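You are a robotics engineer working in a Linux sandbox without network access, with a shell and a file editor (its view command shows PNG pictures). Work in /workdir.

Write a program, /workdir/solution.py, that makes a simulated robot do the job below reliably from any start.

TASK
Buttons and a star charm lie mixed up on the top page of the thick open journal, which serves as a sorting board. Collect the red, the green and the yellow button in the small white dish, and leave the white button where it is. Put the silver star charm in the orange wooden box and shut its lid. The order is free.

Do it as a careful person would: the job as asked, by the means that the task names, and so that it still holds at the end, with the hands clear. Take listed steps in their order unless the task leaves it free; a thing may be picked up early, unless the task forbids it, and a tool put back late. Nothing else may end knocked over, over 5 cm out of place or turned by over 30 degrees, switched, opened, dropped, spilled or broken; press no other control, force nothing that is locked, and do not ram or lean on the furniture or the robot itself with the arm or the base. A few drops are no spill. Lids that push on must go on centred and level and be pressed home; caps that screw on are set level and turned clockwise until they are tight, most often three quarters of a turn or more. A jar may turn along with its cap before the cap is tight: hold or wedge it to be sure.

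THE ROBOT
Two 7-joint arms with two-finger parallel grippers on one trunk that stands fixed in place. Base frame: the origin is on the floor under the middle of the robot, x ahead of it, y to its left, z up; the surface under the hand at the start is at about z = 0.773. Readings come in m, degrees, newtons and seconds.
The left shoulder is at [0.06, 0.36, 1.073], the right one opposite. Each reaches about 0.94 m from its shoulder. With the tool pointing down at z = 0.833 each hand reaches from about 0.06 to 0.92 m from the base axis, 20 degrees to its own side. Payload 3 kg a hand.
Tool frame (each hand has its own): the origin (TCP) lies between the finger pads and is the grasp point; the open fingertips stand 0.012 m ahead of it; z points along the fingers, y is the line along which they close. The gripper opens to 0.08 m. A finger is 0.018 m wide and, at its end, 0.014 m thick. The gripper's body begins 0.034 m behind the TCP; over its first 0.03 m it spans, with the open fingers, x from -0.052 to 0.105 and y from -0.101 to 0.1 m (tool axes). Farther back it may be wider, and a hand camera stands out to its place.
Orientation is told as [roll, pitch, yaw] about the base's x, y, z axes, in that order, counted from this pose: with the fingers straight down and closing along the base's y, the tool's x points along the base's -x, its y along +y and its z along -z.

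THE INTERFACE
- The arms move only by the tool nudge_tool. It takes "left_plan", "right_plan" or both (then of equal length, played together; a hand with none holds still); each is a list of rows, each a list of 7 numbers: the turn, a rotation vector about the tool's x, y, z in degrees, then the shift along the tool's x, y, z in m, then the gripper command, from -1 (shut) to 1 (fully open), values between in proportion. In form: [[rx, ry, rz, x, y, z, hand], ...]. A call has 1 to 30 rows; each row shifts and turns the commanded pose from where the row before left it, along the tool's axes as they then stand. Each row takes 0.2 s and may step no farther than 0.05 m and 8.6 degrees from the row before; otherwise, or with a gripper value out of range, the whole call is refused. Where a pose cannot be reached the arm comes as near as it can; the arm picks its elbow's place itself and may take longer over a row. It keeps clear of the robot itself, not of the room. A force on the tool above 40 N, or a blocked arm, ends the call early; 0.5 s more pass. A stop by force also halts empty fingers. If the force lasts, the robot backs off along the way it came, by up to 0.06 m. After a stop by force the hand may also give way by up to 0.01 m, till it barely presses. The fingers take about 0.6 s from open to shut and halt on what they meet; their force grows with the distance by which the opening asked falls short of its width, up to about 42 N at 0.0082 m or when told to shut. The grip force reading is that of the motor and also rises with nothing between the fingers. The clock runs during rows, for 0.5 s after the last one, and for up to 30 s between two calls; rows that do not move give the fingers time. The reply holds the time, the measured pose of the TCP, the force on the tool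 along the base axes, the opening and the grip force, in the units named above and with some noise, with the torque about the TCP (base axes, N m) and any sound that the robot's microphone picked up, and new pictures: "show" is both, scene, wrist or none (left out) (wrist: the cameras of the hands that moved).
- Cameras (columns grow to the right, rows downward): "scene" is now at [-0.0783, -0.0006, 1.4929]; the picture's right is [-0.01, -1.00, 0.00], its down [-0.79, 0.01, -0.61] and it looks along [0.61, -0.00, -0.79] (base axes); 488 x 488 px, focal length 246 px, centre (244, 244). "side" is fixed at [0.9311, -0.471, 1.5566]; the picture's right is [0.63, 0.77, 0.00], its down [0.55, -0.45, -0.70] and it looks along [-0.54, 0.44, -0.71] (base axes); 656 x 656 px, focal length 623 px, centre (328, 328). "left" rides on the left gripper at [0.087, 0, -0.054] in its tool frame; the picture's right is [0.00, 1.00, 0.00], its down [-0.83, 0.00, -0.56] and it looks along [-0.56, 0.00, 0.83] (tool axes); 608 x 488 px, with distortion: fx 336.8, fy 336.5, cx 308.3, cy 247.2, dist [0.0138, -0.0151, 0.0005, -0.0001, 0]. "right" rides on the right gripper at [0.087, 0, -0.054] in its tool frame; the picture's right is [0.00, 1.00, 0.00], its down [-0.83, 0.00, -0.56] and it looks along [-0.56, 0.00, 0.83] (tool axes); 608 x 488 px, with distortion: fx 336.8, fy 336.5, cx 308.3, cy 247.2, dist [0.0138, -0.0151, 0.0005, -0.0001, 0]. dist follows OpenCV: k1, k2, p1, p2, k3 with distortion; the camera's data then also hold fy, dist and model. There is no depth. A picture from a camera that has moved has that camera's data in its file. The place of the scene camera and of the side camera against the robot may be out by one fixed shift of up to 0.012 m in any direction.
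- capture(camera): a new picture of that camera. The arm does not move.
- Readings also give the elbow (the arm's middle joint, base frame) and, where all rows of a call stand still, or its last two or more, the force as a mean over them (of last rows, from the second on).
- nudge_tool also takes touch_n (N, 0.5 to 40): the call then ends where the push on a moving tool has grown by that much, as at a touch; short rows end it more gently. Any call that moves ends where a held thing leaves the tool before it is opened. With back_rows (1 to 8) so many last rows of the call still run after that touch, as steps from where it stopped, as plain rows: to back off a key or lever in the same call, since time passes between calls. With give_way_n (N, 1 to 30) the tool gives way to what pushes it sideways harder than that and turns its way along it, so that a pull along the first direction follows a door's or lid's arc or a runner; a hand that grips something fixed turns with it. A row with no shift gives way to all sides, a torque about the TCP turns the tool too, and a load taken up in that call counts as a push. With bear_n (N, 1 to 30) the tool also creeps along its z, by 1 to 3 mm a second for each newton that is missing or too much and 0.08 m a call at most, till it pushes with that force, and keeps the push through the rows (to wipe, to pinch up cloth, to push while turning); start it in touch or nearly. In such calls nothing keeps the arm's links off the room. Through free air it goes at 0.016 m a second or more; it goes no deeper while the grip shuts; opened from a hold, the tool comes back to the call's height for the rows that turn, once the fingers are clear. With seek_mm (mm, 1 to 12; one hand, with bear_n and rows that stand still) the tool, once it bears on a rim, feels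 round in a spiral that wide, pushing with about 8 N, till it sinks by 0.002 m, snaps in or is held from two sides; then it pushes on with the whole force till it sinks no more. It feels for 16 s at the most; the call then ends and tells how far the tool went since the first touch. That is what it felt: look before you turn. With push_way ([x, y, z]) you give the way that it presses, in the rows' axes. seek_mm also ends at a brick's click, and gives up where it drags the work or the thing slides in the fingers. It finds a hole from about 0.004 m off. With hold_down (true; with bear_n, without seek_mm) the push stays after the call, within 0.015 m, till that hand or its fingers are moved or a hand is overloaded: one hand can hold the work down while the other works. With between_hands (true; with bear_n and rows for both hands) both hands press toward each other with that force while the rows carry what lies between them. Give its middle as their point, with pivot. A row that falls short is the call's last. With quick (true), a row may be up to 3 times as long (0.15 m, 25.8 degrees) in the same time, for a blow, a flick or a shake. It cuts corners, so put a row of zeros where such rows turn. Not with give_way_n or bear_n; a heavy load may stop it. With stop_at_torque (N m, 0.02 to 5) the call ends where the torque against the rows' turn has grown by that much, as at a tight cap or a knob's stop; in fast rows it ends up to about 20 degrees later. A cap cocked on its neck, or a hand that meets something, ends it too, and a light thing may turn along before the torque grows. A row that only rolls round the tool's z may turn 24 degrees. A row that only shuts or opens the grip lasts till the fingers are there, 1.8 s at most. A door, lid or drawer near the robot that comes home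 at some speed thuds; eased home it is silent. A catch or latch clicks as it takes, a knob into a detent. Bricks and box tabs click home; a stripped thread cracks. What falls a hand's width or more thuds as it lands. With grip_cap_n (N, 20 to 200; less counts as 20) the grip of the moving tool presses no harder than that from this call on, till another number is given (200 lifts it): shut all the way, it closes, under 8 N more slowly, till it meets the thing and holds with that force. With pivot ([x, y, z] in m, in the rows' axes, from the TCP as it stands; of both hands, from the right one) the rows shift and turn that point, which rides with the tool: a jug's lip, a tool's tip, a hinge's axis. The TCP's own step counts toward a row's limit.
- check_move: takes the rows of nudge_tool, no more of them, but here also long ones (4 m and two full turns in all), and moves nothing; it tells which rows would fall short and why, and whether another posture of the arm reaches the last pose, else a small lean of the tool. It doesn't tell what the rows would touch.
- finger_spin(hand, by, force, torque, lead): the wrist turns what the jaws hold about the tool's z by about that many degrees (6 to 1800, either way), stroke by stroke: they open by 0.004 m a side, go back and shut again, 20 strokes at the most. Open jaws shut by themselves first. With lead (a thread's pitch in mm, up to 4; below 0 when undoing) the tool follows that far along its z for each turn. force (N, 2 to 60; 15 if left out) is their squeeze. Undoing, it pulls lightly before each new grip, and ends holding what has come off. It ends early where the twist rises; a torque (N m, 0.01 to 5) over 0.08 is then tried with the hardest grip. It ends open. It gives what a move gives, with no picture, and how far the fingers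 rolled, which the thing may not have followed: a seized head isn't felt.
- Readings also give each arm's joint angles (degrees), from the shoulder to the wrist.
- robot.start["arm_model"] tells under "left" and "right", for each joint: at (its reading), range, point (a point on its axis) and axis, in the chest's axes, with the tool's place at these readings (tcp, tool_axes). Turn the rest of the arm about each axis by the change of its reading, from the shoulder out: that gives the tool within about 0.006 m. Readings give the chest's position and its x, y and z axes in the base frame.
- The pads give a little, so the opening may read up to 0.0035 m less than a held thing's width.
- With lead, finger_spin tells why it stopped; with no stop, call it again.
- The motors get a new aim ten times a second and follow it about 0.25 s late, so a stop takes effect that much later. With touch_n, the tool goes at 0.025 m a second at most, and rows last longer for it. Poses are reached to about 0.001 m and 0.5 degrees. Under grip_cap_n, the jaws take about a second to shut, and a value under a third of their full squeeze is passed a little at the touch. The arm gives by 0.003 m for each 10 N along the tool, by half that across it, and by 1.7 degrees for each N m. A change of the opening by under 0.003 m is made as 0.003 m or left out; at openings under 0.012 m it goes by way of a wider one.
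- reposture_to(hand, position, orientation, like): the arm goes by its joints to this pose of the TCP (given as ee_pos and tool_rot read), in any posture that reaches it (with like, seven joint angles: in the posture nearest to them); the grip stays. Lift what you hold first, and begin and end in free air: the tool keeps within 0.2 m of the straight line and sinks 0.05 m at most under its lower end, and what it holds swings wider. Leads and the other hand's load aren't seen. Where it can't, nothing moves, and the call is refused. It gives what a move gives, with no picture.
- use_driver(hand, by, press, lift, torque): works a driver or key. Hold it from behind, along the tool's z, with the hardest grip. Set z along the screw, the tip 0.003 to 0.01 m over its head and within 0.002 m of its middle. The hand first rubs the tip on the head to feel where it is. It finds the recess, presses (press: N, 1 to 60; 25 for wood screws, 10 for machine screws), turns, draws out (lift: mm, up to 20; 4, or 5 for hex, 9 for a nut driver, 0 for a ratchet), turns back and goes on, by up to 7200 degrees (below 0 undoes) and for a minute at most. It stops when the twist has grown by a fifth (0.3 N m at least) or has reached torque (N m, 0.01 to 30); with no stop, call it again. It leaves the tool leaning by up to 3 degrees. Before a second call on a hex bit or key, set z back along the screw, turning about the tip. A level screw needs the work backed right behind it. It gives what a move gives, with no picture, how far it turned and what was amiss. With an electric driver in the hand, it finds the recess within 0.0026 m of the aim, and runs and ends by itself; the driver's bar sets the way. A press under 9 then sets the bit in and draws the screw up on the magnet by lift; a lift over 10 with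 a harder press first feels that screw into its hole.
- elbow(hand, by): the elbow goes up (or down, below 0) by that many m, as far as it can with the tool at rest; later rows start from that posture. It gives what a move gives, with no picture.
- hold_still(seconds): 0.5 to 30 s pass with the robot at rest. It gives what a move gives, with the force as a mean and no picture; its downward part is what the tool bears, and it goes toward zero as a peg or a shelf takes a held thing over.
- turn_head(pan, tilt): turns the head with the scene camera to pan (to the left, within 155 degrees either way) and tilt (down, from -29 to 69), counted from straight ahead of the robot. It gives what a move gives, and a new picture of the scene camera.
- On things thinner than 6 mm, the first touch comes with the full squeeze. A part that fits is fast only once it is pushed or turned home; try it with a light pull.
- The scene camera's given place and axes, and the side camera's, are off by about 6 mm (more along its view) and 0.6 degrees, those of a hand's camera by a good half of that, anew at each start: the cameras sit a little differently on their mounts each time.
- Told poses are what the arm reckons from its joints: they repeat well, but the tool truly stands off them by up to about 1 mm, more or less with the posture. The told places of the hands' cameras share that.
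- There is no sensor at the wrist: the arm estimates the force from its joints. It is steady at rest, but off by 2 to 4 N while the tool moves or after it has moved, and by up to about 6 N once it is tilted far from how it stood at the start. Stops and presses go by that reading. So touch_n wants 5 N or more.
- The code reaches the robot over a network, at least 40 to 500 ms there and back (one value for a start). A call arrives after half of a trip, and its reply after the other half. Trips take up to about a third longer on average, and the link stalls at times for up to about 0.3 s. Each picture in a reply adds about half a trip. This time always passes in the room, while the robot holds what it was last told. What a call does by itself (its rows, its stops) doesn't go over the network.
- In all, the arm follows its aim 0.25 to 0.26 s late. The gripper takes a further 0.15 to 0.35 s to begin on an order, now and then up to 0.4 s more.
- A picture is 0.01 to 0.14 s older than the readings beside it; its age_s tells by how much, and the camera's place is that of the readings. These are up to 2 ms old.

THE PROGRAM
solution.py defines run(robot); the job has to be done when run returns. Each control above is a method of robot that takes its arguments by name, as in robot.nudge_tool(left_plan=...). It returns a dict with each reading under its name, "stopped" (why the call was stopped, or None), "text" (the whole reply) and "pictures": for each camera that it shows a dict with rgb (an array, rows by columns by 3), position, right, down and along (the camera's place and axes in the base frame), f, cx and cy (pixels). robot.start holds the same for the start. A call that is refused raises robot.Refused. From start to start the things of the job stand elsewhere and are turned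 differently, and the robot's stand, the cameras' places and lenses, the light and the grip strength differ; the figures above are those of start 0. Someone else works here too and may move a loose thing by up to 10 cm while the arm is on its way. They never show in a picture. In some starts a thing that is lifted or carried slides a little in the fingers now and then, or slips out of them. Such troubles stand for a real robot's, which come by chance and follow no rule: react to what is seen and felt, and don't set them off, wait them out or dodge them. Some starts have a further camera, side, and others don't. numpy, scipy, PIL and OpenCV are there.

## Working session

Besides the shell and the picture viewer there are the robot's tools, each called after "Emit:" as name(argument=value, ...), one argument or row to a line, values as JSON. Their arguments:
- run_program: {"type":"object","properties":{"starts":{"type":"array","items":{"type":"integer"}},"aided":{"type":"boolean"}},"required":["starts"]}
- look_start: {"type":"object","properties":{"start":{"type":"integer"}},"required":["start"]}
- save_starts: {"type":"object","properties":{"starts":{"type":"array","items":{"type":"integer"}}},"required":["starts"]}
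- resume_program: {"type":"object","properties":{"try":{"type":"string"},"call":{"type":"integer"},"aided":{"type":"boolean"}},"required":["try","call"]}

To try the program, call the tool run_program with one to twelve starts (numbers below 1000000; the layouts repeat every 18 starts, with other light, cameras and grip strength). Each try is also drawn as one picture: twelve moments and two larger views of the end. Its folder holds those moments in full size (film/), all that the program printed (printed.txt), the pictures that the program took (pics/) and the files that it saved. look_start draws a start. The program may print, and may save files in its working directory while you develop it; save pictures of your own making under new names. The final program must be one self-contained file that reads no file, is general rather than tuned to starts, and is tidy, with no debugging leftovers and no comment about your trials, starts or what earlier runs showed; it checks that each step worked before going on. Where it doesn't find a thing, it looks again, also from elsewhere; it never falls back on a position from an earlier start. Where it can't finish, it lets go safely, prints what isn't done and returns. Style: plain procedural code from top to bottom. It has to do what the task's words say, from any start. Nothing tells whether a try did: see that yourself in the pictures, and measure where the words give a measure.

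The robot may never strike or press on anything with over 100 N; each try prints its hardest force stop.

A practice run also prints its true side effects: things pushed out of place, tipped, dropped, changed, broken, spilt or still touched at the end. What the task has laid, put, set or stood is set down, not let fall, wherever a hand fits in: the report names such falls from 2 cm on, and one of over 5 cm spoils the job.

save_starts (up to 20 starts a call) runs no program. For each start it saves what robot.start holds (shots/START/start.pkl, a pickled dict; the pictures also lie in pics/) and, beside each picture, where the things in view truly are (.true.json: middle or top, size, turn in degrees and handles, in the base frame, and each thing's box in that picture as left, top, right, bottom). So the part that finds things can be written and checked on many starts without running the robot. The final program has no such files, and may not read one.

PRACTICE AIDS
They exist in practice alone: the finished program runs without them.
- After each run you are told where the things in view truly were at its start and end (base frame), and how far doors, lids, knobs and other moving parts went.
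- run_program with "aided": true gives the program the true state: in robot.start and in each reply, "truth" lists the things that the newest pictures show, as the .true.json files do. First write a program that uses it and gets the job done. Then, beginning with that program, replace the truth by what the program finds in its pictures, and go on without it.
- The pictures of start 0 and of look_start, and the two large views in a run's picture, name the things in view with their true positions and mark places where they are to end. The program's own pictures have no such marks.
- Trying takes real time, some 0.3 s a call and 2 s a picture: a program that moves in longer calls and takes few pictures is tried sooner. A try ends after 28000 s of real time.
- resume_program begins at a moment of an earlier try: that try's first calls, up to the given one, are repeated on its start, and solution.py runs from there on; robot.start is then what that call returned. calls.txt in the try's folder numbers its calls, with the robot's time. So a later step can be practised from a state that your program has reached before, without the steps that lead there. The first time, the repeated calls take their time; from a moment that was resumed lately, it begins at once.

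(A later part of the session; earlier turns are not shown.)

Emit:
run_program(
  starts=[108000,108001,108002,108003,108004,108005,108006,108007,108008],
)

```text
start 108000: the program ran to its end; ended at 185 s after 69 calls; force stops 0; side effects: none; picture: runs/039_start108000/film.png
truly, at the start (base frame, m): star charm middle [0.67, 0.038, 0.824], turned -90.0 degrees; wooden trinket box middle [0.483, 0.262, 0.774], turned -169.0 degrees; trinket box lid middle [0.492, 0.213, 0.821], turned to 110.0 degrees (shut 0.0, open 110.0); button middle [0.667, -0.024, 0.824], turned -90.0 degrees; trinket dish middle [0.473, -0.308, 0.773], turned 82.0 degrees; button middle [0.724, -0.008, 0.824], turned -90.0 degrees; button middle [0.782, 0.008, 0.824], turned -90.0 degrees; glue cap middle [0.712, -0.41, 0.935], turned 162.0 degrees; star charm middle [0.509, 0.275, 0.765], turned -160.0 degrees; star charm middle [0.452, 0.263, 0.765], turned -120.0 degrees; eraser middle [0.57, 0.4, 0.766], turned -70.0 degrees; journal cover middle [0.686, 0.14, 0.81], turned to 190.0 degrees (shut 0.0, open 190.0); glue bottle middle [0.712, -0.41, 0.858], turned 162.0 degrees; kelp chipboard shape middle [0.6, -0.211, 0.775], turned -90.0 degrees; starfish sticker middle [0.621, -0.292, 0.774], its own corners [[0.601, -0.266, 0.774], [0.601, -0.318, 0.774], [0.651, -0.318, 0.774], [0.651, -0.266, 0.774]], 100% lying open; sailing boat chipboard shape middle [0.598, -0.167, 0.775], turned -90.0 degrees
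truly, at the end (base frame, m): star charm middle [0.48, 0.272, 0.765], turned -135.0 degrees; wooden trinket box middle [0.483, 0.262, 0.774], turned -169.0 degrees; trinket box lid middle [0.483, 0.262, 0.791], turned to -0.0 degrees (shut 0.0, open 110.0); button middle [0.467, -0.321, 0.766], turned -95.0 degrees; trinket dish middle [0.473, -0.307, 0.773], turned 83.0 degrees; button middle [0.467, -0.298, 0.766], turned -48.0 degrees; button middle [0.486, -0.307, 0.768], turned -68.0 degrees; eraser middle [0.57, 0.4, 0.766], turned -70.0 degrees; glue cap middle [0.712, -0.41, 0.935], turned 162.0 degrees; blank hang tag middle [0.585, 0.53, 0.761], turned -88.0 degrees; star charm middle [0.453, 0.264, 0.765], turned -120.0 degrees; bone folder middle [0.6, -0.571, 0.776], turned -78.0 degrees; star charm middle [0.509, 0.275, 0.765], turned -160.0 degrees; kelp sticker middle [0.593, -0.354, 0.774], its own corners [[0.579, -0.325, 0.774], [0.579, -0.382, 0.774], [0.607, -0.382, 0.774], [0.607, -0.325, 0.774]], 100% lying open; fair winds sticker middle [0.626, -0.354, 0.774], its own corners [[0.614, -0.325, 0.774], [0.614, -0.382, 0.774], [0.638, -0.382, 0.774], [0.638, -0.325, 0.774]], 100% lying open; glue bottle middle [0.712, -0.41, 0.858], turned 162.0 degrees
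truly, parts that move: trinket box lid turns from 0 (shut) to 110 (open) degrees: 110 at the start, -0 to 110 on the way, -0 at the end; journal cover turns from 0 (shut) to 190 (open) degrees: 190 at the start, 190 to 190 on the way, 190 at the end; first journal insert turns from 0 (shut) to 180 (open) degrees: -0 at the start, -0 to -0 on the way, 0 at the end; second journal insert turns from 0 (shut) to 175 (open) degrees: -0 at the start, -0 to -0 on the way, -0 at the end; third journal insert turns from 0 (shut) to 160 (open) degrees: -0 at the start, -0 to -0 on the way, -0 at the end
Done.

start 108001: the program ran to its end; ended at 185 s after 71 calls; force stops 0; side effects: none; picture: runs/039_start108001/film.png
truly, at the start (base frame, m): star charm middle [0.62, -0.012, 0.824], turned -90.0 degrees; wooden trinket box middle [0.294, 0.159, 0.774], turned 138.0 degrees; trinket box lid middle [0.26, 0.122, 0.821], turned to 110.0 degrees (shut 0.0, open 110.0); button middle [0.617, -0.074, 0.824], turned -90.0 degrees; trinket dish middle [0.349, -0.025, 0.773], turned -139.0 degrees; button middle [0.674, -0.058, 0.824], turned -90.0 degrees; button middle [0.732, -0.042, 0.824], turned -90.0 degrees; eraser middle [0.52, 0.35, 0.766], turned -70.0 degrees; journal cover middle [0.636, 0.09, 0.81], turned to 190.0 degrees (shut 0.0, open 190.0); glue cap middle [0.662, -0.46, 0.935], turned 162.0 degrees; chipboard backing board middle [0.667, -0.202, 0.773], turned -90.0 degrees; jellyfish page middle [0.701, -0.24, 0.775], its own corners [[0.624, -0.113, 0.775], [0.608, -0.355, 0.774], [0.774, -0.368, 0.774], [0.796, -0.124, 0.775]], 100% lying open; creased pop-up paper middle [0.71, -0.266, 0.781], its own corners [[0.692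, -0.245, 0.776], [0.688, -0.284, 0.776], [0.727, -0.287, 0.776], [0.731, -0.248, 0.776]], 99% lying open; jellyfish chipboard shape middle [0.655, -0.158, 0.775], turned -90.0 degrees; striped paper square middle [0.722, -0.181, 0.777], its own corners [[0.696, -0.168, 0.777], [0.71, -0.207, 0.777], [0.748, -0.194, 0.777], [0.735, -0.155, 0.777]], 100% lying open; octopus paper square middle [0.724, -0.18, 0.776], its own corners [[0.71, -0.155, 0.776], [0.699, -0.194, 0.776], [0.738, -0.206, 0.776], [0.75, -0.166, 0.776]], 100% lying open
truly, at the end (base frame, m): star charm middle [0.303, 0.164, 0.765], turned -7.0 degrees; wooden trinket box middle [0.294, 0.159, 0.774], turned 138.0 degrees; trinket box lid middle [0.294, 0.159, 0.791], turned to -0.0 degrees (shut 0.0, open 110.0); button middle [0.347, -0.038, 0.766], turned -86.0 degrees; trinket dish middle [0.349, -0.025, 0.773], turned -139.0 degrees; button middle [0.361, -0.016, 0.766], turned -130.0 degrees; button middle [0.341, -0.018, 0.768], turned -21.0 degrees; glue cap middle [0.662, -0.46, 0.935], turned 162.0 degrees; blank hang tag middle [0.535, 0.48, 0.761], turned -88.0 degrees; kelp sticker middle [0.543, -0.404, 0.774], its own corners [[0.529, -0.375, 0.774], [0.529, -0.432, 0.774], [0.557, -0.432, 0.774], [0.557, -0.375, 0.774]], 100% lying open; eraser middle [0.52, 0.35, 0.766], turned -70.0 degrees; fair winds sticker middle [0.576, -0.404, 0.774], its own corners [[0.564, -0.375, 0.774], [0.563, -0.432, 0.774], [0.588, -0.432, 0.774], [0.588, -0.375, 0.774]], 100% lying open; glue bottle middle [0.662, -0.46, 0.858], turned 162.0 degrees; bone folder middle [0.55, -0.621, 0.776], turned -78.0 degrees; starfish sticker middle [0.571, -0.342, 0.774], its own corners [[0.551, -0.316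, 0.774], [0.551, -0.368, 0.774], [0.601, -0.368, 0.774], [0.601, -0.316, 0.774]], 100% lying open; blank hang tag middle [0.615, 0.48, 0.761], turned -94.0 degrees
truly, parts that move: trinket box lid turns from 0 (shut) to 110 (open) degrees: 110 at the start, -0 to 110 on the way, -0 at the end; journal cover turns from 0 (shut) to 190 (open) degrees: 190 at the start, 190 to 190 on the way, 190 at the end; first journal insert turns from 0 (shut) to 180 (open) degrees: -0 at the start, -0 to -0 on the way, 0 at the end; second journal insert turns from 0 (shut) to 175 (open) degrees: -0 at the start, -0 to -0 on the way, -0 at the end; third journal insert turns from 0 (shut) to 160 (open) degrees: -0 at the start, -0 to -0 on the way, -0 at the end
Done.

start 108002: the program ran to its end; ended at 177 s after 68 calls; force stops 0; side effects: none; picture: runs/039_start108002/film.png
truly, at the start (base frame, m): star charm middle [0.67, -0.012, 0.824], turned -90.0 degrees; wooden trinket box middle [0.498, 0.031, 0.774], turned 101.0 degrees; trinket box lid middle [0.449, 0.021, 0.821], turned to 110.0 degrees (shut 0.0, open 110.0); button middle [0.667, -0.074, 0.824], turned -90.0 degrees; trinket dish middle [0.445, -0.223, 0.773], turned 74.0 degrees; button middle [0.724, -0.058, 0.824], turned -90.0 degrees; button middle [0.782, -0.042, 0.824], turned -90.0 degrees; glue cap middle [0.712, -0.46, 0.935], turned 162.0 degrees; starfish sticker middle [0.621, -0.342, 0.774], its own corners [[0.601, -0.316, 0.774], [0.601, -0.368, 0.774], [0.651, -0.368, 0.774], [0.651, -0.316, 0.774]], 100% lying open; kelp chipboard shape middle [0.6, -0.26, 0.775], turned -90.0 degrees; sailing boat chipboard shape middle [0.598, -0.217, 0.775],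 turned -90.0 degrees; glue bottle middle [0.712, -0.46, 0.858], turned 162.0 degrees; fair winds sticker middle [0.626, -0.404, 0.774], its own corners [[0.614, -0.375, 0.774], [0.614, -0.432, 0.774], [0.638, -0.432, 0.774], [0.638, -0.375, 0.774]], 100% lying open; wave border sticker middle [0.721, -0.307, 0.774], its own corners [[0.578, -0.301, 0.774], [0.578, -0.313, 0.774], [0.865, -0.313, 0.774], [0.865, -0.301, 0.774]], 100% lying open; rope border sticker middle [0.721, -0.294, 0.774], its own corners [[0.578, -0.289, 0.774], [0.578, -0.3, 0.774], [0.865, -0.3, 0.774], [0.865, -0.289, 0.774]], 100% lying open; kelp sticker middle [0.593, -0.404, 0.774], its own corners [[0.579, -0.375, 0.774], [0.579, -0.432, 0.774], [0.607, -0.432, 0.774], [0.607, -0.375, 0.774]], 100% lying open
truly, at the end (base frame, m): star charm middle [0.506, 0.033, 0.765], turned 137.0 degrees; wooden trinket box middle [0.498, 0.031, 0.774], turned 101.0 degrees; trinket box lid middle [0.498, 0.031, 0.791], turned to -0.0 degrees (shut 0.0, open 110.0); button middle [0.433, -0.218, 0.766], turned -110.0 degrees; trinket dish middle [0.445, -0.223, 0.773], turned 74.0 degrees; button middle [0.458, -0.224, 0.766], turned -171.0 degrees; button middle [0.445, -0.237, 0.768], turned -135.0 degrees; glue cap middle [0.712, -0.46, 0.935], turned 162.0 degrees; blank hang tag middle [0.585, 0.48, 0.761], turned -88.0 degrees; kelp sticker middle [0.593, -0.404, 0.774], its own corners [[0.579, -0.375, 0.774], [0.579, -0.432, 0.774], [0.607, -0.432, 0.774], [0.607, -0.375, 0.774]], 100% lying open; eraser middle [0.57, 0.35, 0.766], turned -70.0 degrees; fair winds sticker middle [0.626, -0.404, 0.774], its own corners [[0.614, -0.375, 0.774], [0.614, -0.432, 0.774], [0.638, -0.432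, 0.774], [0.638, -0.375, 0.774]], 100% lying open; bone folder middle [0.6, -0.62, 0.776], turned -78.0 degrees; starfish sticker middle [0.621, -0.342, 0.774], its own corners [[0.601, -0.316, 0.774], [0.601, -0.368, 0.774], [0.651, -0.368, 0.774], [0.651, -0.316, 0.774]], 100% lying open; glue bottle middle [0.712, -0.46, 0.858], turned 162.0 degrees; blank hang tag middle [0.665, 0.48, 0.761], turned -94.0 degrees
truly, parts that move: trinket box lid turns from 0 (shut) to 110 (open) degrees: 110 at the start, -0 to 110 on the way, -0 at the end; journal cover turns from 0 (shut) to 190 (open) degrees: 190 at the start, 190 to 190 on the way, 190 at the end; first journal insert turns from 0 (shut) to 180 (open) degrees: -0 at the start, -0 to -0 on the way, 0 at the end; second journal insert turns from 0 (shut) to 175 (open) degrees: -0 at the start, -0 to -0 on the way, -0 at the end; third journal insert turns from 0 (shut) to 160 (open) degrees: -0 at the start, -0 to -0 on the way, -0 at the end
Done.

start 108003: the program ran to its end; ended at 172 s after 70 calls; force stops 0; side effects: none; picture: runs/039_start108003/film.png
truly, at the start (base frame, m): star charm middle [0.67, -0.012, 0.824], turned -90.0 degrees; wooden trinket box middle [0.416, 0.17, 0.774], turned 30.0 degrees; trinket box lid middle [0.391, 0.213, 0.821], turned to 110.0 degrees (shut 0.0, open 110.0); button middle [0.667, -0.074, 0.824], turned -90.0 degrees; trinket dish middle [0.454, -0.349, 0.773], turned -138.0 degrees; button middle [0.724, -0.058, 0.824], turned -90.0 degrees; button middle [0.782, -0.042, 0.824], turned -90.0 degrees; sailing boat chipboard shape middle [0.598, -0.217, 0.775], turned -90.0 degrees; eraser middle [0.57, 0.35, 0.766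], turned -70.0 degrees; lighthouse chipboard shape middle [0.612, -0.18, 0.775], turned -90.0 degrees; seahorse chipboard shape middle [0.61, -0.151, 0.775], turned -90.0 degrees; star charm middle [0.445, 0.179, 0.765], turned 79.0 degrees; kelp chipboard shape middle [0.6, -0.26, 0.775], turned -90.0 degrees; star charm middle [0.396, 0.149, 0.765], turned 39.0 degrees; journal cover middle [0.686, 0.09, 0.81], turned to 190.0 degrees (shut 0.0, open 190.0); starfish sticker middle [0.621, -0.342, 0.774], its own corners [[0.601, -0.316, 0.774], [0.601, -0.368, 0.774], [0.651, -0.368, 0.774], [0.651, -0.316, 0.774]], 100% lying open
truly, at the end (base frame, m): star charm middle [0.422, 0.164, 0.765], turned 66.0 degrees; wooden trinket box middle [0.416, 0.17, 0.774], turned 30.0 degrees; trinket box lid middle [0.416, 0.17, 0.791], turned to -0.0 degrees (shut 0.0, open 110.0); button middle [0.445, -0.342, 0.766], turned -86.0 degrees; trinket dish middle [0.455, -0.349, 0.773], turned -139.0 degrees; button middle [0.466, -0.361, 0.766], turned -16.0 degrees; button middle [0.465, -0.339, 0.768], turned 179.0 degrees; glue cap middle [0.712, -0.46, 0.935], turned 162.0 degrees; blank hang tag middle [0.585, 0.48, 0.761], turned -88.0 degrees; kelp sticker middle [0.593, -0.404, 0.774], its own corners [[0.579, -0.375, 0.774], [0.579, -0.432, 0.774], [0.607, -0.432, 0.774], [0.607, -0.375, 0.774]], 100% lying open; eraser middle [0.57, 0.35, 0.766], turned -70.0 degrees; fair winds sticker middle [0.626, -0.404, 0.774], its own corners [[0.614, -0.375, 0.774], [0.614, -0.432, 0.774], [0.638, -0.432, 0.774], [0.638, -0.375, 0.774]], 100% lying open; bone folder middle [0.6, -0.62, 0.776], turned -78.0 degrees; starfish sticker middle [0.621, -0.342, 0.774], its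 own corners [[0.601, -0.316, 0.774], [0.601, -0.368, 0.774], [0.651, -0.368, 0.774], [0.651, -0.316, 0.774]], 100% lying open; glue bottle middle [0.712, -0.46, 0.858], turned 162.0 degrees; blank hang tag middle [0.665, 0.48, 0.761], turned -94.0 degrees
truly, parts that move: trinket box lid turns from 0 (shut) to 110 (open) degrees: 110 at the start, -0 to 110 on the way, -0 at the end; journal cover turns from 0 (shut) to 190 (open) degrees: 190 at the start, 190 to 190 on the way, 190 at the end; first journal insert turns from 0 (shut) to 180 (open) degrees: -0 at the start, -0 to -0 on the way, 0 at the end; second journal insert turns from 0 (shut) to 175 (open) degrees: -0 at the start, -0 to -0 on the way, -0 at the end; third journal insert turns from 0 (shut) to 160 (open) degrees: -0 at the start, -0 to -0 on the way, -0 at the end
Done.

start 108004: the program ran to its end; ended at 187 s after 71 calls; force stops 0; side effects: none; picture: runs/039_start108004/film.png
truly, at the start (base frame, m): star charm middle [0.72, -0.012, 0.824], turned -90.0 degrees; wooden trinket box middle [0.471, 0.144, 0.774], turned -167.0 degrees; trinket box lid middle [0.482, 0.095, 0.821], turned to 110.0 degrees (shut 0.0, open 110.0); button middle [0.717, -0.074, 0.824], turned -90.0 degrees; trinket dish middle [0.467, -0.061, 0.773], turned -174.0 degrees; button middle [0.774, -0.058, 0.824], turned -90.0 degrees; button middle [0.832, -0.042, 0.824], turned -90.0 degrees; sailing boat chipboard shape middle [0.648, -0.217, 0.775], turned -90.0 degrees; kelp chipboard shape middle [0.65, -0.26, 0.775], turned -90.0 degrees; lighthouse chipboard shape middle [0.662, -0.18, 0.775], turned -90.0 degrees; seahorse chipboard shape middle [0.66, -0.151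, 0.775], turned -90.0 degrees; star charm middle [0.496, 0.158, 0.765], turned -158.0 degrees; starfish sticker middle [0.671, -0.342, 0.774], its own corners [[0.651, -0.316, 0.774], [0.651, -0.368, 0.774], [0.701, -0.368, 0.774], [0.701, -0.316, 0.774]], 100% lying open; star charm middle [0.44, 0.144, 0.765], turned -118.0 degrees; kelp sticker middle [0.643, -0.404, 0.774], its own corners [[0.629, -0.375, 0.774], [0.629, -0.432, 0.774], [0.657, -0.432, 0.774], [0.657, -0.375, 0.774]], 100% lying open; eraser middle [0.62, 0.35, 0.766], turned -70.0 degrees
truly, at the end (base frame, m): star charm middle [0.468, 0.156, 0.765], turned -94.0 degrees; wooden trinket box middle [0.471, 0.144, 0.774], turned -167.0 degrees; trinket box lid middle [0.471, 0.144, 0.791], turned to -0.0 degrees (shut 0.0, open 110.0); button middle [0.461, -0.075, 0.766], turned -86.0 degrees; trinket dish middle [0.467, -0.061, 0.773], turned -174.0 degrees; button middle [0.457, -0.056, 0.768], turned -27.0 degrees; button middle [0.476, -0.063, 0.769], turned -123.0 degrees; blank hang tag middle [0.635, 0.48, 0.761], turned -88.0 degrees; kelp sticker middle [0.643, -0.404, 0.774], its own corners [[0.629, -0.375, 0.774], [0.629, -0.432, 0.774], [0.657, -0.432, 0.774], [0.657, -0.375, 0.774]], 100% lying open; glue cap middle [0.762, -0.46, 0.935], turned 162.0 degrees; eraser middle [0.62, 0.35, 0.766], turned -70.0 degrees; fair winds sticker middle [0.676, -0.404, 0.774], its own corners [[0.664, -0.375, 0.774], [0.664, -0.432, 0.774], [0.688, -0.432, 0.774], [0.688, -0.375, 0.774]], 100% lying open; bone folder middle [0.65, -0.62, 0.776], turned -78.0 degrees; starfish sticker middle [0.671, -0.342, 0.774], its own corners [[0.651, -0.316, 0.774], [0.651, -0.368, 0.774], [0.701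, -0.368, 0.774], [0.701, -0.316, 0.774]], 100% lying open
truly, parts that move: trinket box lid turns from 0 (shut) to 110 (open) degrees: 110 at the start, -0 to 110 on the way, -0 at the end; first journal insert turns from 0 (shut) to 180 (open) degrees: -0 at the start, -0 to -0 on the way, 0 at the end; second journal insert turns from 0 (shut) to 175 (open) degrees: -0 at the start, -0 to -0 on the way, -0 at the end; third journal insert turns from 0 (shut) to 160 (open) degrees: -0 at the start, -0 to -0 on the way, -0 at the end; journal cover turns from 0 (shut) to 190 (open) degrees: 190 at the start, 190 to 190 on the way, 190 at the end
Done.

start 108005: the program ran to its end; ended at 171 s after 68 calls; force stops 0; side effects: none; picture: runs/039_start108005/film.png
truly, at the start (base frame, m): star charm middle [0.72, -0.012, 0.824], turned -90.0 degrees; wooden trinket box middle [0.478, 0.148, 0.774], turned -15.0 degrees; trinket box lid middle [0.491, 0.196, 0.821], turned to 110.0 degrees (shut 0.0, open 110.0); button middle [0.717, -0.074, 0.824], turned -90.0 degrees; trinket dish middle [0.399, -0.16, 0.773], turned 72.0 degrees; button middle [0.774, -0.058, 0.824], turned -90.0 degrees; button middle [0.832, -0.042, 0.824], turned -90.0 degrees; seahorse chipboard shape middle [0.66, -0.151, 0.775], turned -90.0 degrees; sailing boat chipboard shape middle [0.648, -0.217, 0.775], turned -90.0 degrees; lighthouse chipboard shape middle [0.662, -0.18, 0.775], turned -90.0 degrees; kelp chipboard shape middle [0.65, -0.261, 0.775], turned -90.0 degrees; eraser middle [0.62, 0.35, 0.766], turned -70.0 degrees; star charm middle [0.505, 0.133, 0.765], turned 34.0 degrees; star charm middle [0.449, 0.148, 0.765], turned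 -6.0 degrees; jellyfish chipboard shape middle [0.755, -0.158, 0.775], turned -90.0 degrees; starfish sticker middle [0.671, -0.342, 0.774], its own corners [[0.651, -0.316, 0.774], [0.651, -0.368, 0.774], [0.701, -0.368, 0.774], [0.701, -0.317, 0.774]], 100% lying open
truly, at the end (base frame, m): star charm middle [0.477, 0.14, 0.765], turned 57.0 degrees; wooden trinket box middle [0.478, 0.148, 0.774], turned -15.0 degrees; trinket box lid middle [0.478, 0.148, 0.791], turned to -0.0 degrees (shut 0.0, open 110.0); button middle [0.393, -0.175, 0.766], turned -96.0 degrees; trinket dish middle [0.399, -0.161, 0.773], turned 71.0 degrees; button middle [0.392, -0.152, 0.766], turned -52.0 degrees; button middle [0.408, -0.162, 0.768], turned -130.0 degrees; blank hang tag middle [0.635, 0.48, 0.761], turned -88.0 degrees; kelp sticker middle [0.643, -0.404, 0.774], its own corners [[0.629, -0.375, 0.774], [0.629, -0.432, 0.774], [0.657, -0.432, 0.774], [0.657, -0.375, 0.774]], 100% lying open; glue cap middle [0.762, -0.46, 0.935], turned 162.0 degrees; eraser middle [0.62, 0.35, 0.766], turned -70.0 degrees; fair winds sticker middle [0.676, -0.404, 0.774], its own corners [[0.664, -0.375, 0.774], [0.663, -0.432, 0.774], [0.688, -0.432, 0.774], [0.688, -0.375, 0.774]], 100% lying open; bone folder middle [0.65, -0.621, 0.776], turned -78.0 degrees; starfish sticker middle [0.671, -0.342, 0.774], its own corners [[0.651, -0.316, 0.774], [0.651, -0.368, 0.774], [0.701, -0.368, 0.774], [0.701, -0.317, 0.774]], 100% lying open
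truly, parts that move: trinket box lid turns from 0 (shut) to 110 (open) degrees: 110 at the start, -0 to 110 on the way, -0 at the end; first journal insert turns from 0 (shut) to 180 (open) degrees: -0 at the start, -0 to -0 on the way, 0 at the end; second journal insert turns from 0 (shut) to 175 (open) degrees: -0 at the start, -0 to -0 on the way, -0 at the end; third journal insert turns from 0 (shut) to 160 (open) degrees: -0 at the start, -0 to -0 on the way, -0 at the end; journal cover turns from 0 (shut) to 190 (open) degrees: 190 at the start, 190 to 190 on the way, 190 at the end
Done.

start 108006: the program ran to its end; ended at 173 s after 67 calls; force stops 0; side effects: none; picture: runs/039_start108006/film.png
truly, at the start (base frame, m): star charm middle [0.67, -0.062, 0.824], turned -90.0 degrees; wooden trinket box middle [0.422, 0.264, 0.774], turned -178.0 degrees; trinket box lid middle [0.424, 0.214, 0.821], turned to 110.0 degrees (shut 0.0, open 110.0); button middle [0.667, -0.124, 0.824], turned -90.0 degrees; trinket dish middle [0.39, -0.039, 0.773], turned 108.0 degrees; button middle [0.724, -0.108, 0.824], turned -90.0 degrees; button middle [0.782, -0.092, 0.824], turned -90.0 degrees; seahorse chipboard shape middle [0.61, -0.201, 0.775], turned -90.0 degrees; eraser middle [0.57, 0.3, 0.766], turned -70.0 degrees; lighthouse chipboard shape middle [0.612, -0.23, 0.775], turned -90.0 degrees; first journal insert middle [0.714, -0.073, 0.817], turned to -0.0 degrees (shut 0.0, open 180.0); blank hang tag middle [0.585, 0.43, 0.761], turned -88.0 degrees; sailing boat chipboard shape middle [0.598, -0.267, 0.775], turned -90.0 degrees; second journal insert middle [0.716, -0.074, 0.806], turned to -0.0 degrees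 (shut 0.0, open 175.0); star charm middle [0.45, 0.273, 0.765], turned -169.0 degrees; blank hang tag middle [0.665, 0.43, 0.761], turned -94.0 degrees
truly, at the end (base frame, m): star charm middle [0.42, 0.273, 0.765], turned -141.0 degrees; wooden trinket box middle [0.422, 0.264, 0.774], turned -178.0 degrees; trinket box lid middle [0.422, 0.264, 0.791], turned to -0.0 degrees (shut 0.0, open 110.0); button middle [0.384, -0.052, 0.766], turned -91.0 degrees; trinket dish middle [0.391, -0.038, 0.773], turned 108.0 degrees; button middle [0.382, -0.03, 0.766], turned -29.0 degrees; button middle [0.406, -0.04, 0.766], turned -58.0 degrees; glue cap middle [0.712, -0.51, 0.935], turned 162.0 degrees; star charm middle [0.392, 0.27, 0.765], turned -129.0 degrees; kelp sticker middle [0.593, -0.454, 0.774], its own corners [[0.579, -0.425, 0.774], [0.579, -0.482, 0.774], [0.607, -0.482, 0.774], [0.607, -0.425, 0.774]], 100% lying open; star charm middle [0.45, 0.273, 0.765], turned -169.0 degrees; blank hang tag middle [0.585, 0.43, 0.761], turned -88.0 degrees; fair winds sticker middle [0.626, -0.454, 0.774], its own corners [[0.613, -0.425, 0.774], [0.613, -0.482, 0.774], [0.638, -0.482, 0.774], [0.638, -0.425, 0.774]], 100% lying open; starfish sticker middle [0.621, -0.392, 0.774], its own corners [[0.601, -0.366, 0.774], [0.601, -0.418, 0.774], [0.651, -0.418, 0.774], [0.651, -0.366, 0.774]], 100% lying open; eraser middle [0.57, 0.3, 0.766], turned -70.0 degrees; kelp chipboard shape middle [0.6, -0.311, 0.775], turned -90.0 degrees
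truly, parts that move: trinket box lid turns from 0 (shut) to 110 (open) degrees: 110 at the start, -0 to 110 on the way, -0 at the end; first journal insert turns from 0 (shut) to 180 (open) degrees: -0 at the start, -0 to -0 on the way, 0 at the end; second journal insert turns from 0 (shut) to 175 (open) degrees: -0 at the start, -0 to -0 on the way, -0 at the end; third journal insert turns from 0 (shut) to 160 (open) degrees: -0 at the start, -0 to -0 on the way, -0 at the end; journal cover turns from 0 (shut) to 190 (open) degrees: 190 at the start, 190 to 190 on the way, 190 at the end
Done.

start 108007: the program ran to its end; ended at 178 s after 67 calls; force stops 0; side effects: none; picture: runs/039_start108007/film.png
truly, at the start (base frame, m): star charm middle [0.67, -0.012, 0.824], turned -90.0 degrees; wooden trinket box middle [0.344, 0.13, 0.774], turned -40.0 degrees; trinket box lid middle [0.376, 0.168, 0.821], turned to 110.0 degrees (shut 0.0, open 110.0); button middle [0.667, -0.074, 0.824], turned -90.0 degrees; trinket dish middle [0.358, -0.259, 0.773], turned 29.0 degrees; button middle [0.724, -0.058, 0.824], turned -90.0 degrees; button middle [0.782, -0.042, 0.824], turned -90.0 degrees; glue cap middle [0.712, -0.46, 0.935], turned 162.0 degrees; kelp chipboard shape middle [0.6, -0.261, 0.775], turned -90.0 degrees; sailing boat chipboard shape middle [0.598, -0.217, 0.775], turned -90.0 degrees; lighthouse chipboard shape middle [0.612, -0.18, 0.775], turned -90.0 degrees; starfish sticker middle [0.621, -0.342, 0.774], its own corners [[0.601, -0.316, 0.774], [0.601, -0.368, 0.774], [0.651, -0.368, 0.774], [0.651, -0.316, 0.774]], 100% lying open; seahorse chipboard shape middle [0.61, -0.151, 0.775], turned -90.0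 degrees; kelp sticker middle [0.593, -0.404, 0.774], its own corners [[0.579, -0.375, 0.774], [0.579, -0.432, 0.774], [0.607, -0.432, 0.774], [0.607, -0.375, 0.774]], 100% lying open; fair winds sticker middle [0.626, -0.404, 0.774], its own corners [[0.614, -0.375, 0.774], [0.613, -0.432, 0.774], [0.638, -0.432, 0.774], [0.638, -0.375, 0.774]], 100% lying open; rope border sticker middle [0.721, -0.295, 0.774], its own corners [[0.578, -0.289, 0.774], [0.578, -0.3, 0.774], [0.865, -0.3, 0.774], [0.865, -0.289, 0.774]], 100% lying open
truly, at the end (base frame, m): star charm middle [0.339, 0.122, 0.765], turned -4.0 degrees; wooden trinket box middle [0.344, 0.13, 0.774], turned -40.0 degrees; trinket box lid middle [0.344, 0.13, 0.791], turned to -0.0 degrees (shut 0.0, open 110.0); button middle [0.349, -0.272, 0.766], turned -90.0 degrees; trinket dish middle [0.358, -0.26, 0.773], turned 28.0 degrees; button middle [0.351, -0.25, 0.768], turned -48.0 degrees; button middle [0.371, -0.263, 0.766], turned -66.0 degrees; glue cap middle [0.712, -0.46, 0.935], turned 162.0 degrees; blank hang tag middle [0.585, 0.48, 0.761], turned -88.0 degrees; kelp sticker middle [0.593, -0.404, 0.774], its own corners [[0.579, -0.375, 0.774], [0.579, -0.432, 0.774], [0.607, -0.432, 0.774], [0.607, -0.375, 0.774]], 100% lying open; eraser middle [0.57, 0.35, 0.766], turned -70.0 degrees; fair winds sticker middle [0.626, -0.404, 0.774], its own corners [[0.614, -0.375, 0.774], [0.613, -0.432, 0.774], [0.638, -0.432, 0.774], [0.638, -0.375, 0.774]], 100% lying open; bone folder middle [0.6, -0.621, 0.776], turned -78.0 degrees; starfish sticker middle [0.621, -0.342, 0.774], its own corners [[0.601, -0.316, 0.774], [0.601, -0.368, 0.774], [0.651, -0.368, 0.774], [0.651, -0.316,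 0.774]], 100% lying open; glue bottle middle [0.712, -0.46, 0.858], turned 162.0 degrees; blank hang tag middle [0.665, 0.48, 0.761], turned -94.0 degrees
truly, parts that move: trinket box lid turns from 0 (shut) to 110 (open) degrees: 110 at the start, -0 to 110 on the way, -0 at the end; journal cover turns from 0 (shut) to 190 (open) degrees: 190 at the start, 190 to 190 on the way, 190 at the end; first journal insert turns from 0 (shut) to 180 (open) degrees: -0 at the start, -0 to -0 on the way, 0 at the end; second journal insert turns from 0 (shut) to 175 (open) degrees: -0 at the start, -0 to -0 on the way, -0 at the end; third journal insert turns from 0 (shut) to 160 (open) degrees: -0 at the start, -0 to -0 on the way, -0 at the end
Done.

start 108008: the program ran to its end; ended at 173 s after 64 calls; force stops 0; side effects: none; picture: runs/039_start108008/film.png
truly, at the start (base frame, m): star charm middle [0.62, -0.012, 0.824], turned -90.0 degrees; wooden trinket box middle [0.37, 0.118, 0.774], turned 20.0 degrees; trinket box lid middle [0.353, 0.165, 0.821], turned to 110.0 degrees (shut 0.0, open 110.0); button middle [0.617, -0.074, 0.824], turned -90.0 degrees; trinket dish middle [0.367, -0.142, 0.773], turned -119.0 degrees; button middle [0.674, -0.058, 0.824], turned -90.0 degrees; button middle [0.732, -0.042, 0.824], turned -90.0 degrees; sailing boat chipboard shape middle [0.548, -0.217, 0.775], turned -90.0 degrees; lighthouse chipboard shape middle [0.562, -0.18, 0.775], turned -90.0 degrees; kelp chipboard shape middle [0.55, -0.261, 0.775], turned -90.0 degrees; chipboard backing board middle [0.667, -0.202, 0.773], turned -90.0 degrees; seahorse chipboard shape middle [0.56, -0.151, 0.775], turned -90.0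 degrees; jellyfish chipboard shape middle [0.655, -0.158, 0.775], turned -90.0 degrees; sea picture sheet middle [0.679, -0.269, 0.775], its own corners [[0.559, -0.189, 0.775], [0.59, -0.382, 0.774], [0.796, -0.346, 0.774], [0.767, -0.159, 0.775]], 100% lying open; glue cap middle [0.662, -0.46, 0.935], turned 162.0 degrees; jellyfish page middle [0.701, -0.24, 0.775], its own corners [[0.624, -0.113, 0.775], [0.608, -0.355, 0.774], [0.774, -0.368, 0.774], [0.796, -0.124, 0.775]], 100% lying open
truly, at the end (base frame, m): star charm middle [0.376, 0.11, 0.765], turned 55.0 degrees; wooden trinket box middle [0.37, 0.118, 0.774], turned 20.0 degrees; trinket box lid middle [0.37, 0.118, 0.791], turned to -0.0 degrees (shut 0.0, open 110.0); button middle [0.362, -0.157, 0.766], turned -88.0 degrees; trinket dish middle [0.367, -0.142, 0.773], turned -119.0 degrees; button middle [0.357, -0.135, 0.766], turned -34.0 degrees; button middle [0.383, -0.141, 0.766], turned -47.0 degrees; glue cap middle [0.662, -0.46, 0.935], turned 162.0 degrees; blank hang tag middle [0.535, 0.48, 0.761], turned -88.0 degrees; kelp sticker middle [0.543, -0.404, 0.774], its own corners [[0.529, -0.375, 0.774], [0.529, -0.432, 0.774], [0.557, -0.432, 0.774], [0.557, -0.375, 0.774]], 100% lying open; eraser middle [0.52, 0.35, 0.766], turned -70.0 degrees; fair winds sticker middle [0.576, -0.404, 0.774], its own corners [[0.564, -0.375, 0.774], [0.563, -0.432, 0.774], [0.588, -0.432, 0.774], [0.588, -0.375, 0.774]], 100% lying open; glue bottle middle [0.662, -0.46, 0.858], turned 162.0 degrees; bone folder middle [0.55, -0.621, 0.776], turned -78.0 degrees; starfish sticker middle [0.571, -0.342, 0.774], its own corners [[0.551, -0.316, 0.774], [0.551, -0.368, 0.774], [0.601, -0.368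, 0.774], [0.601, -0.316, 0.774]], 100% lying open; blank hang tag middle [0.615, 0.48, 0.761], turned -94.0 degrees
truly, parts that move: trinket box lid turns from 0 (shut) to 110 (open) degrees: 110 at the start, -0 to 110 on the way, -0 at the end; first journal insert turns from 0 (shut) to 180 (open) degrees: -0 at the start, -0 to -0 on the way, 0 at the end; second journal insert turns from 0 (shut) to 175 (open) degrees: -0 at the start, -0 to -0 on the way, -0 at the end; third journal insert turns from 0 (shut) to 160 (open) degrees: -0 at the start, -0 to -0 on the way, -0 at the end; journal cover turns from 0 (shut) to 190 (open) degrees: 190 at the start, 190 to 190 on the way, 190 at the end
Done.
```

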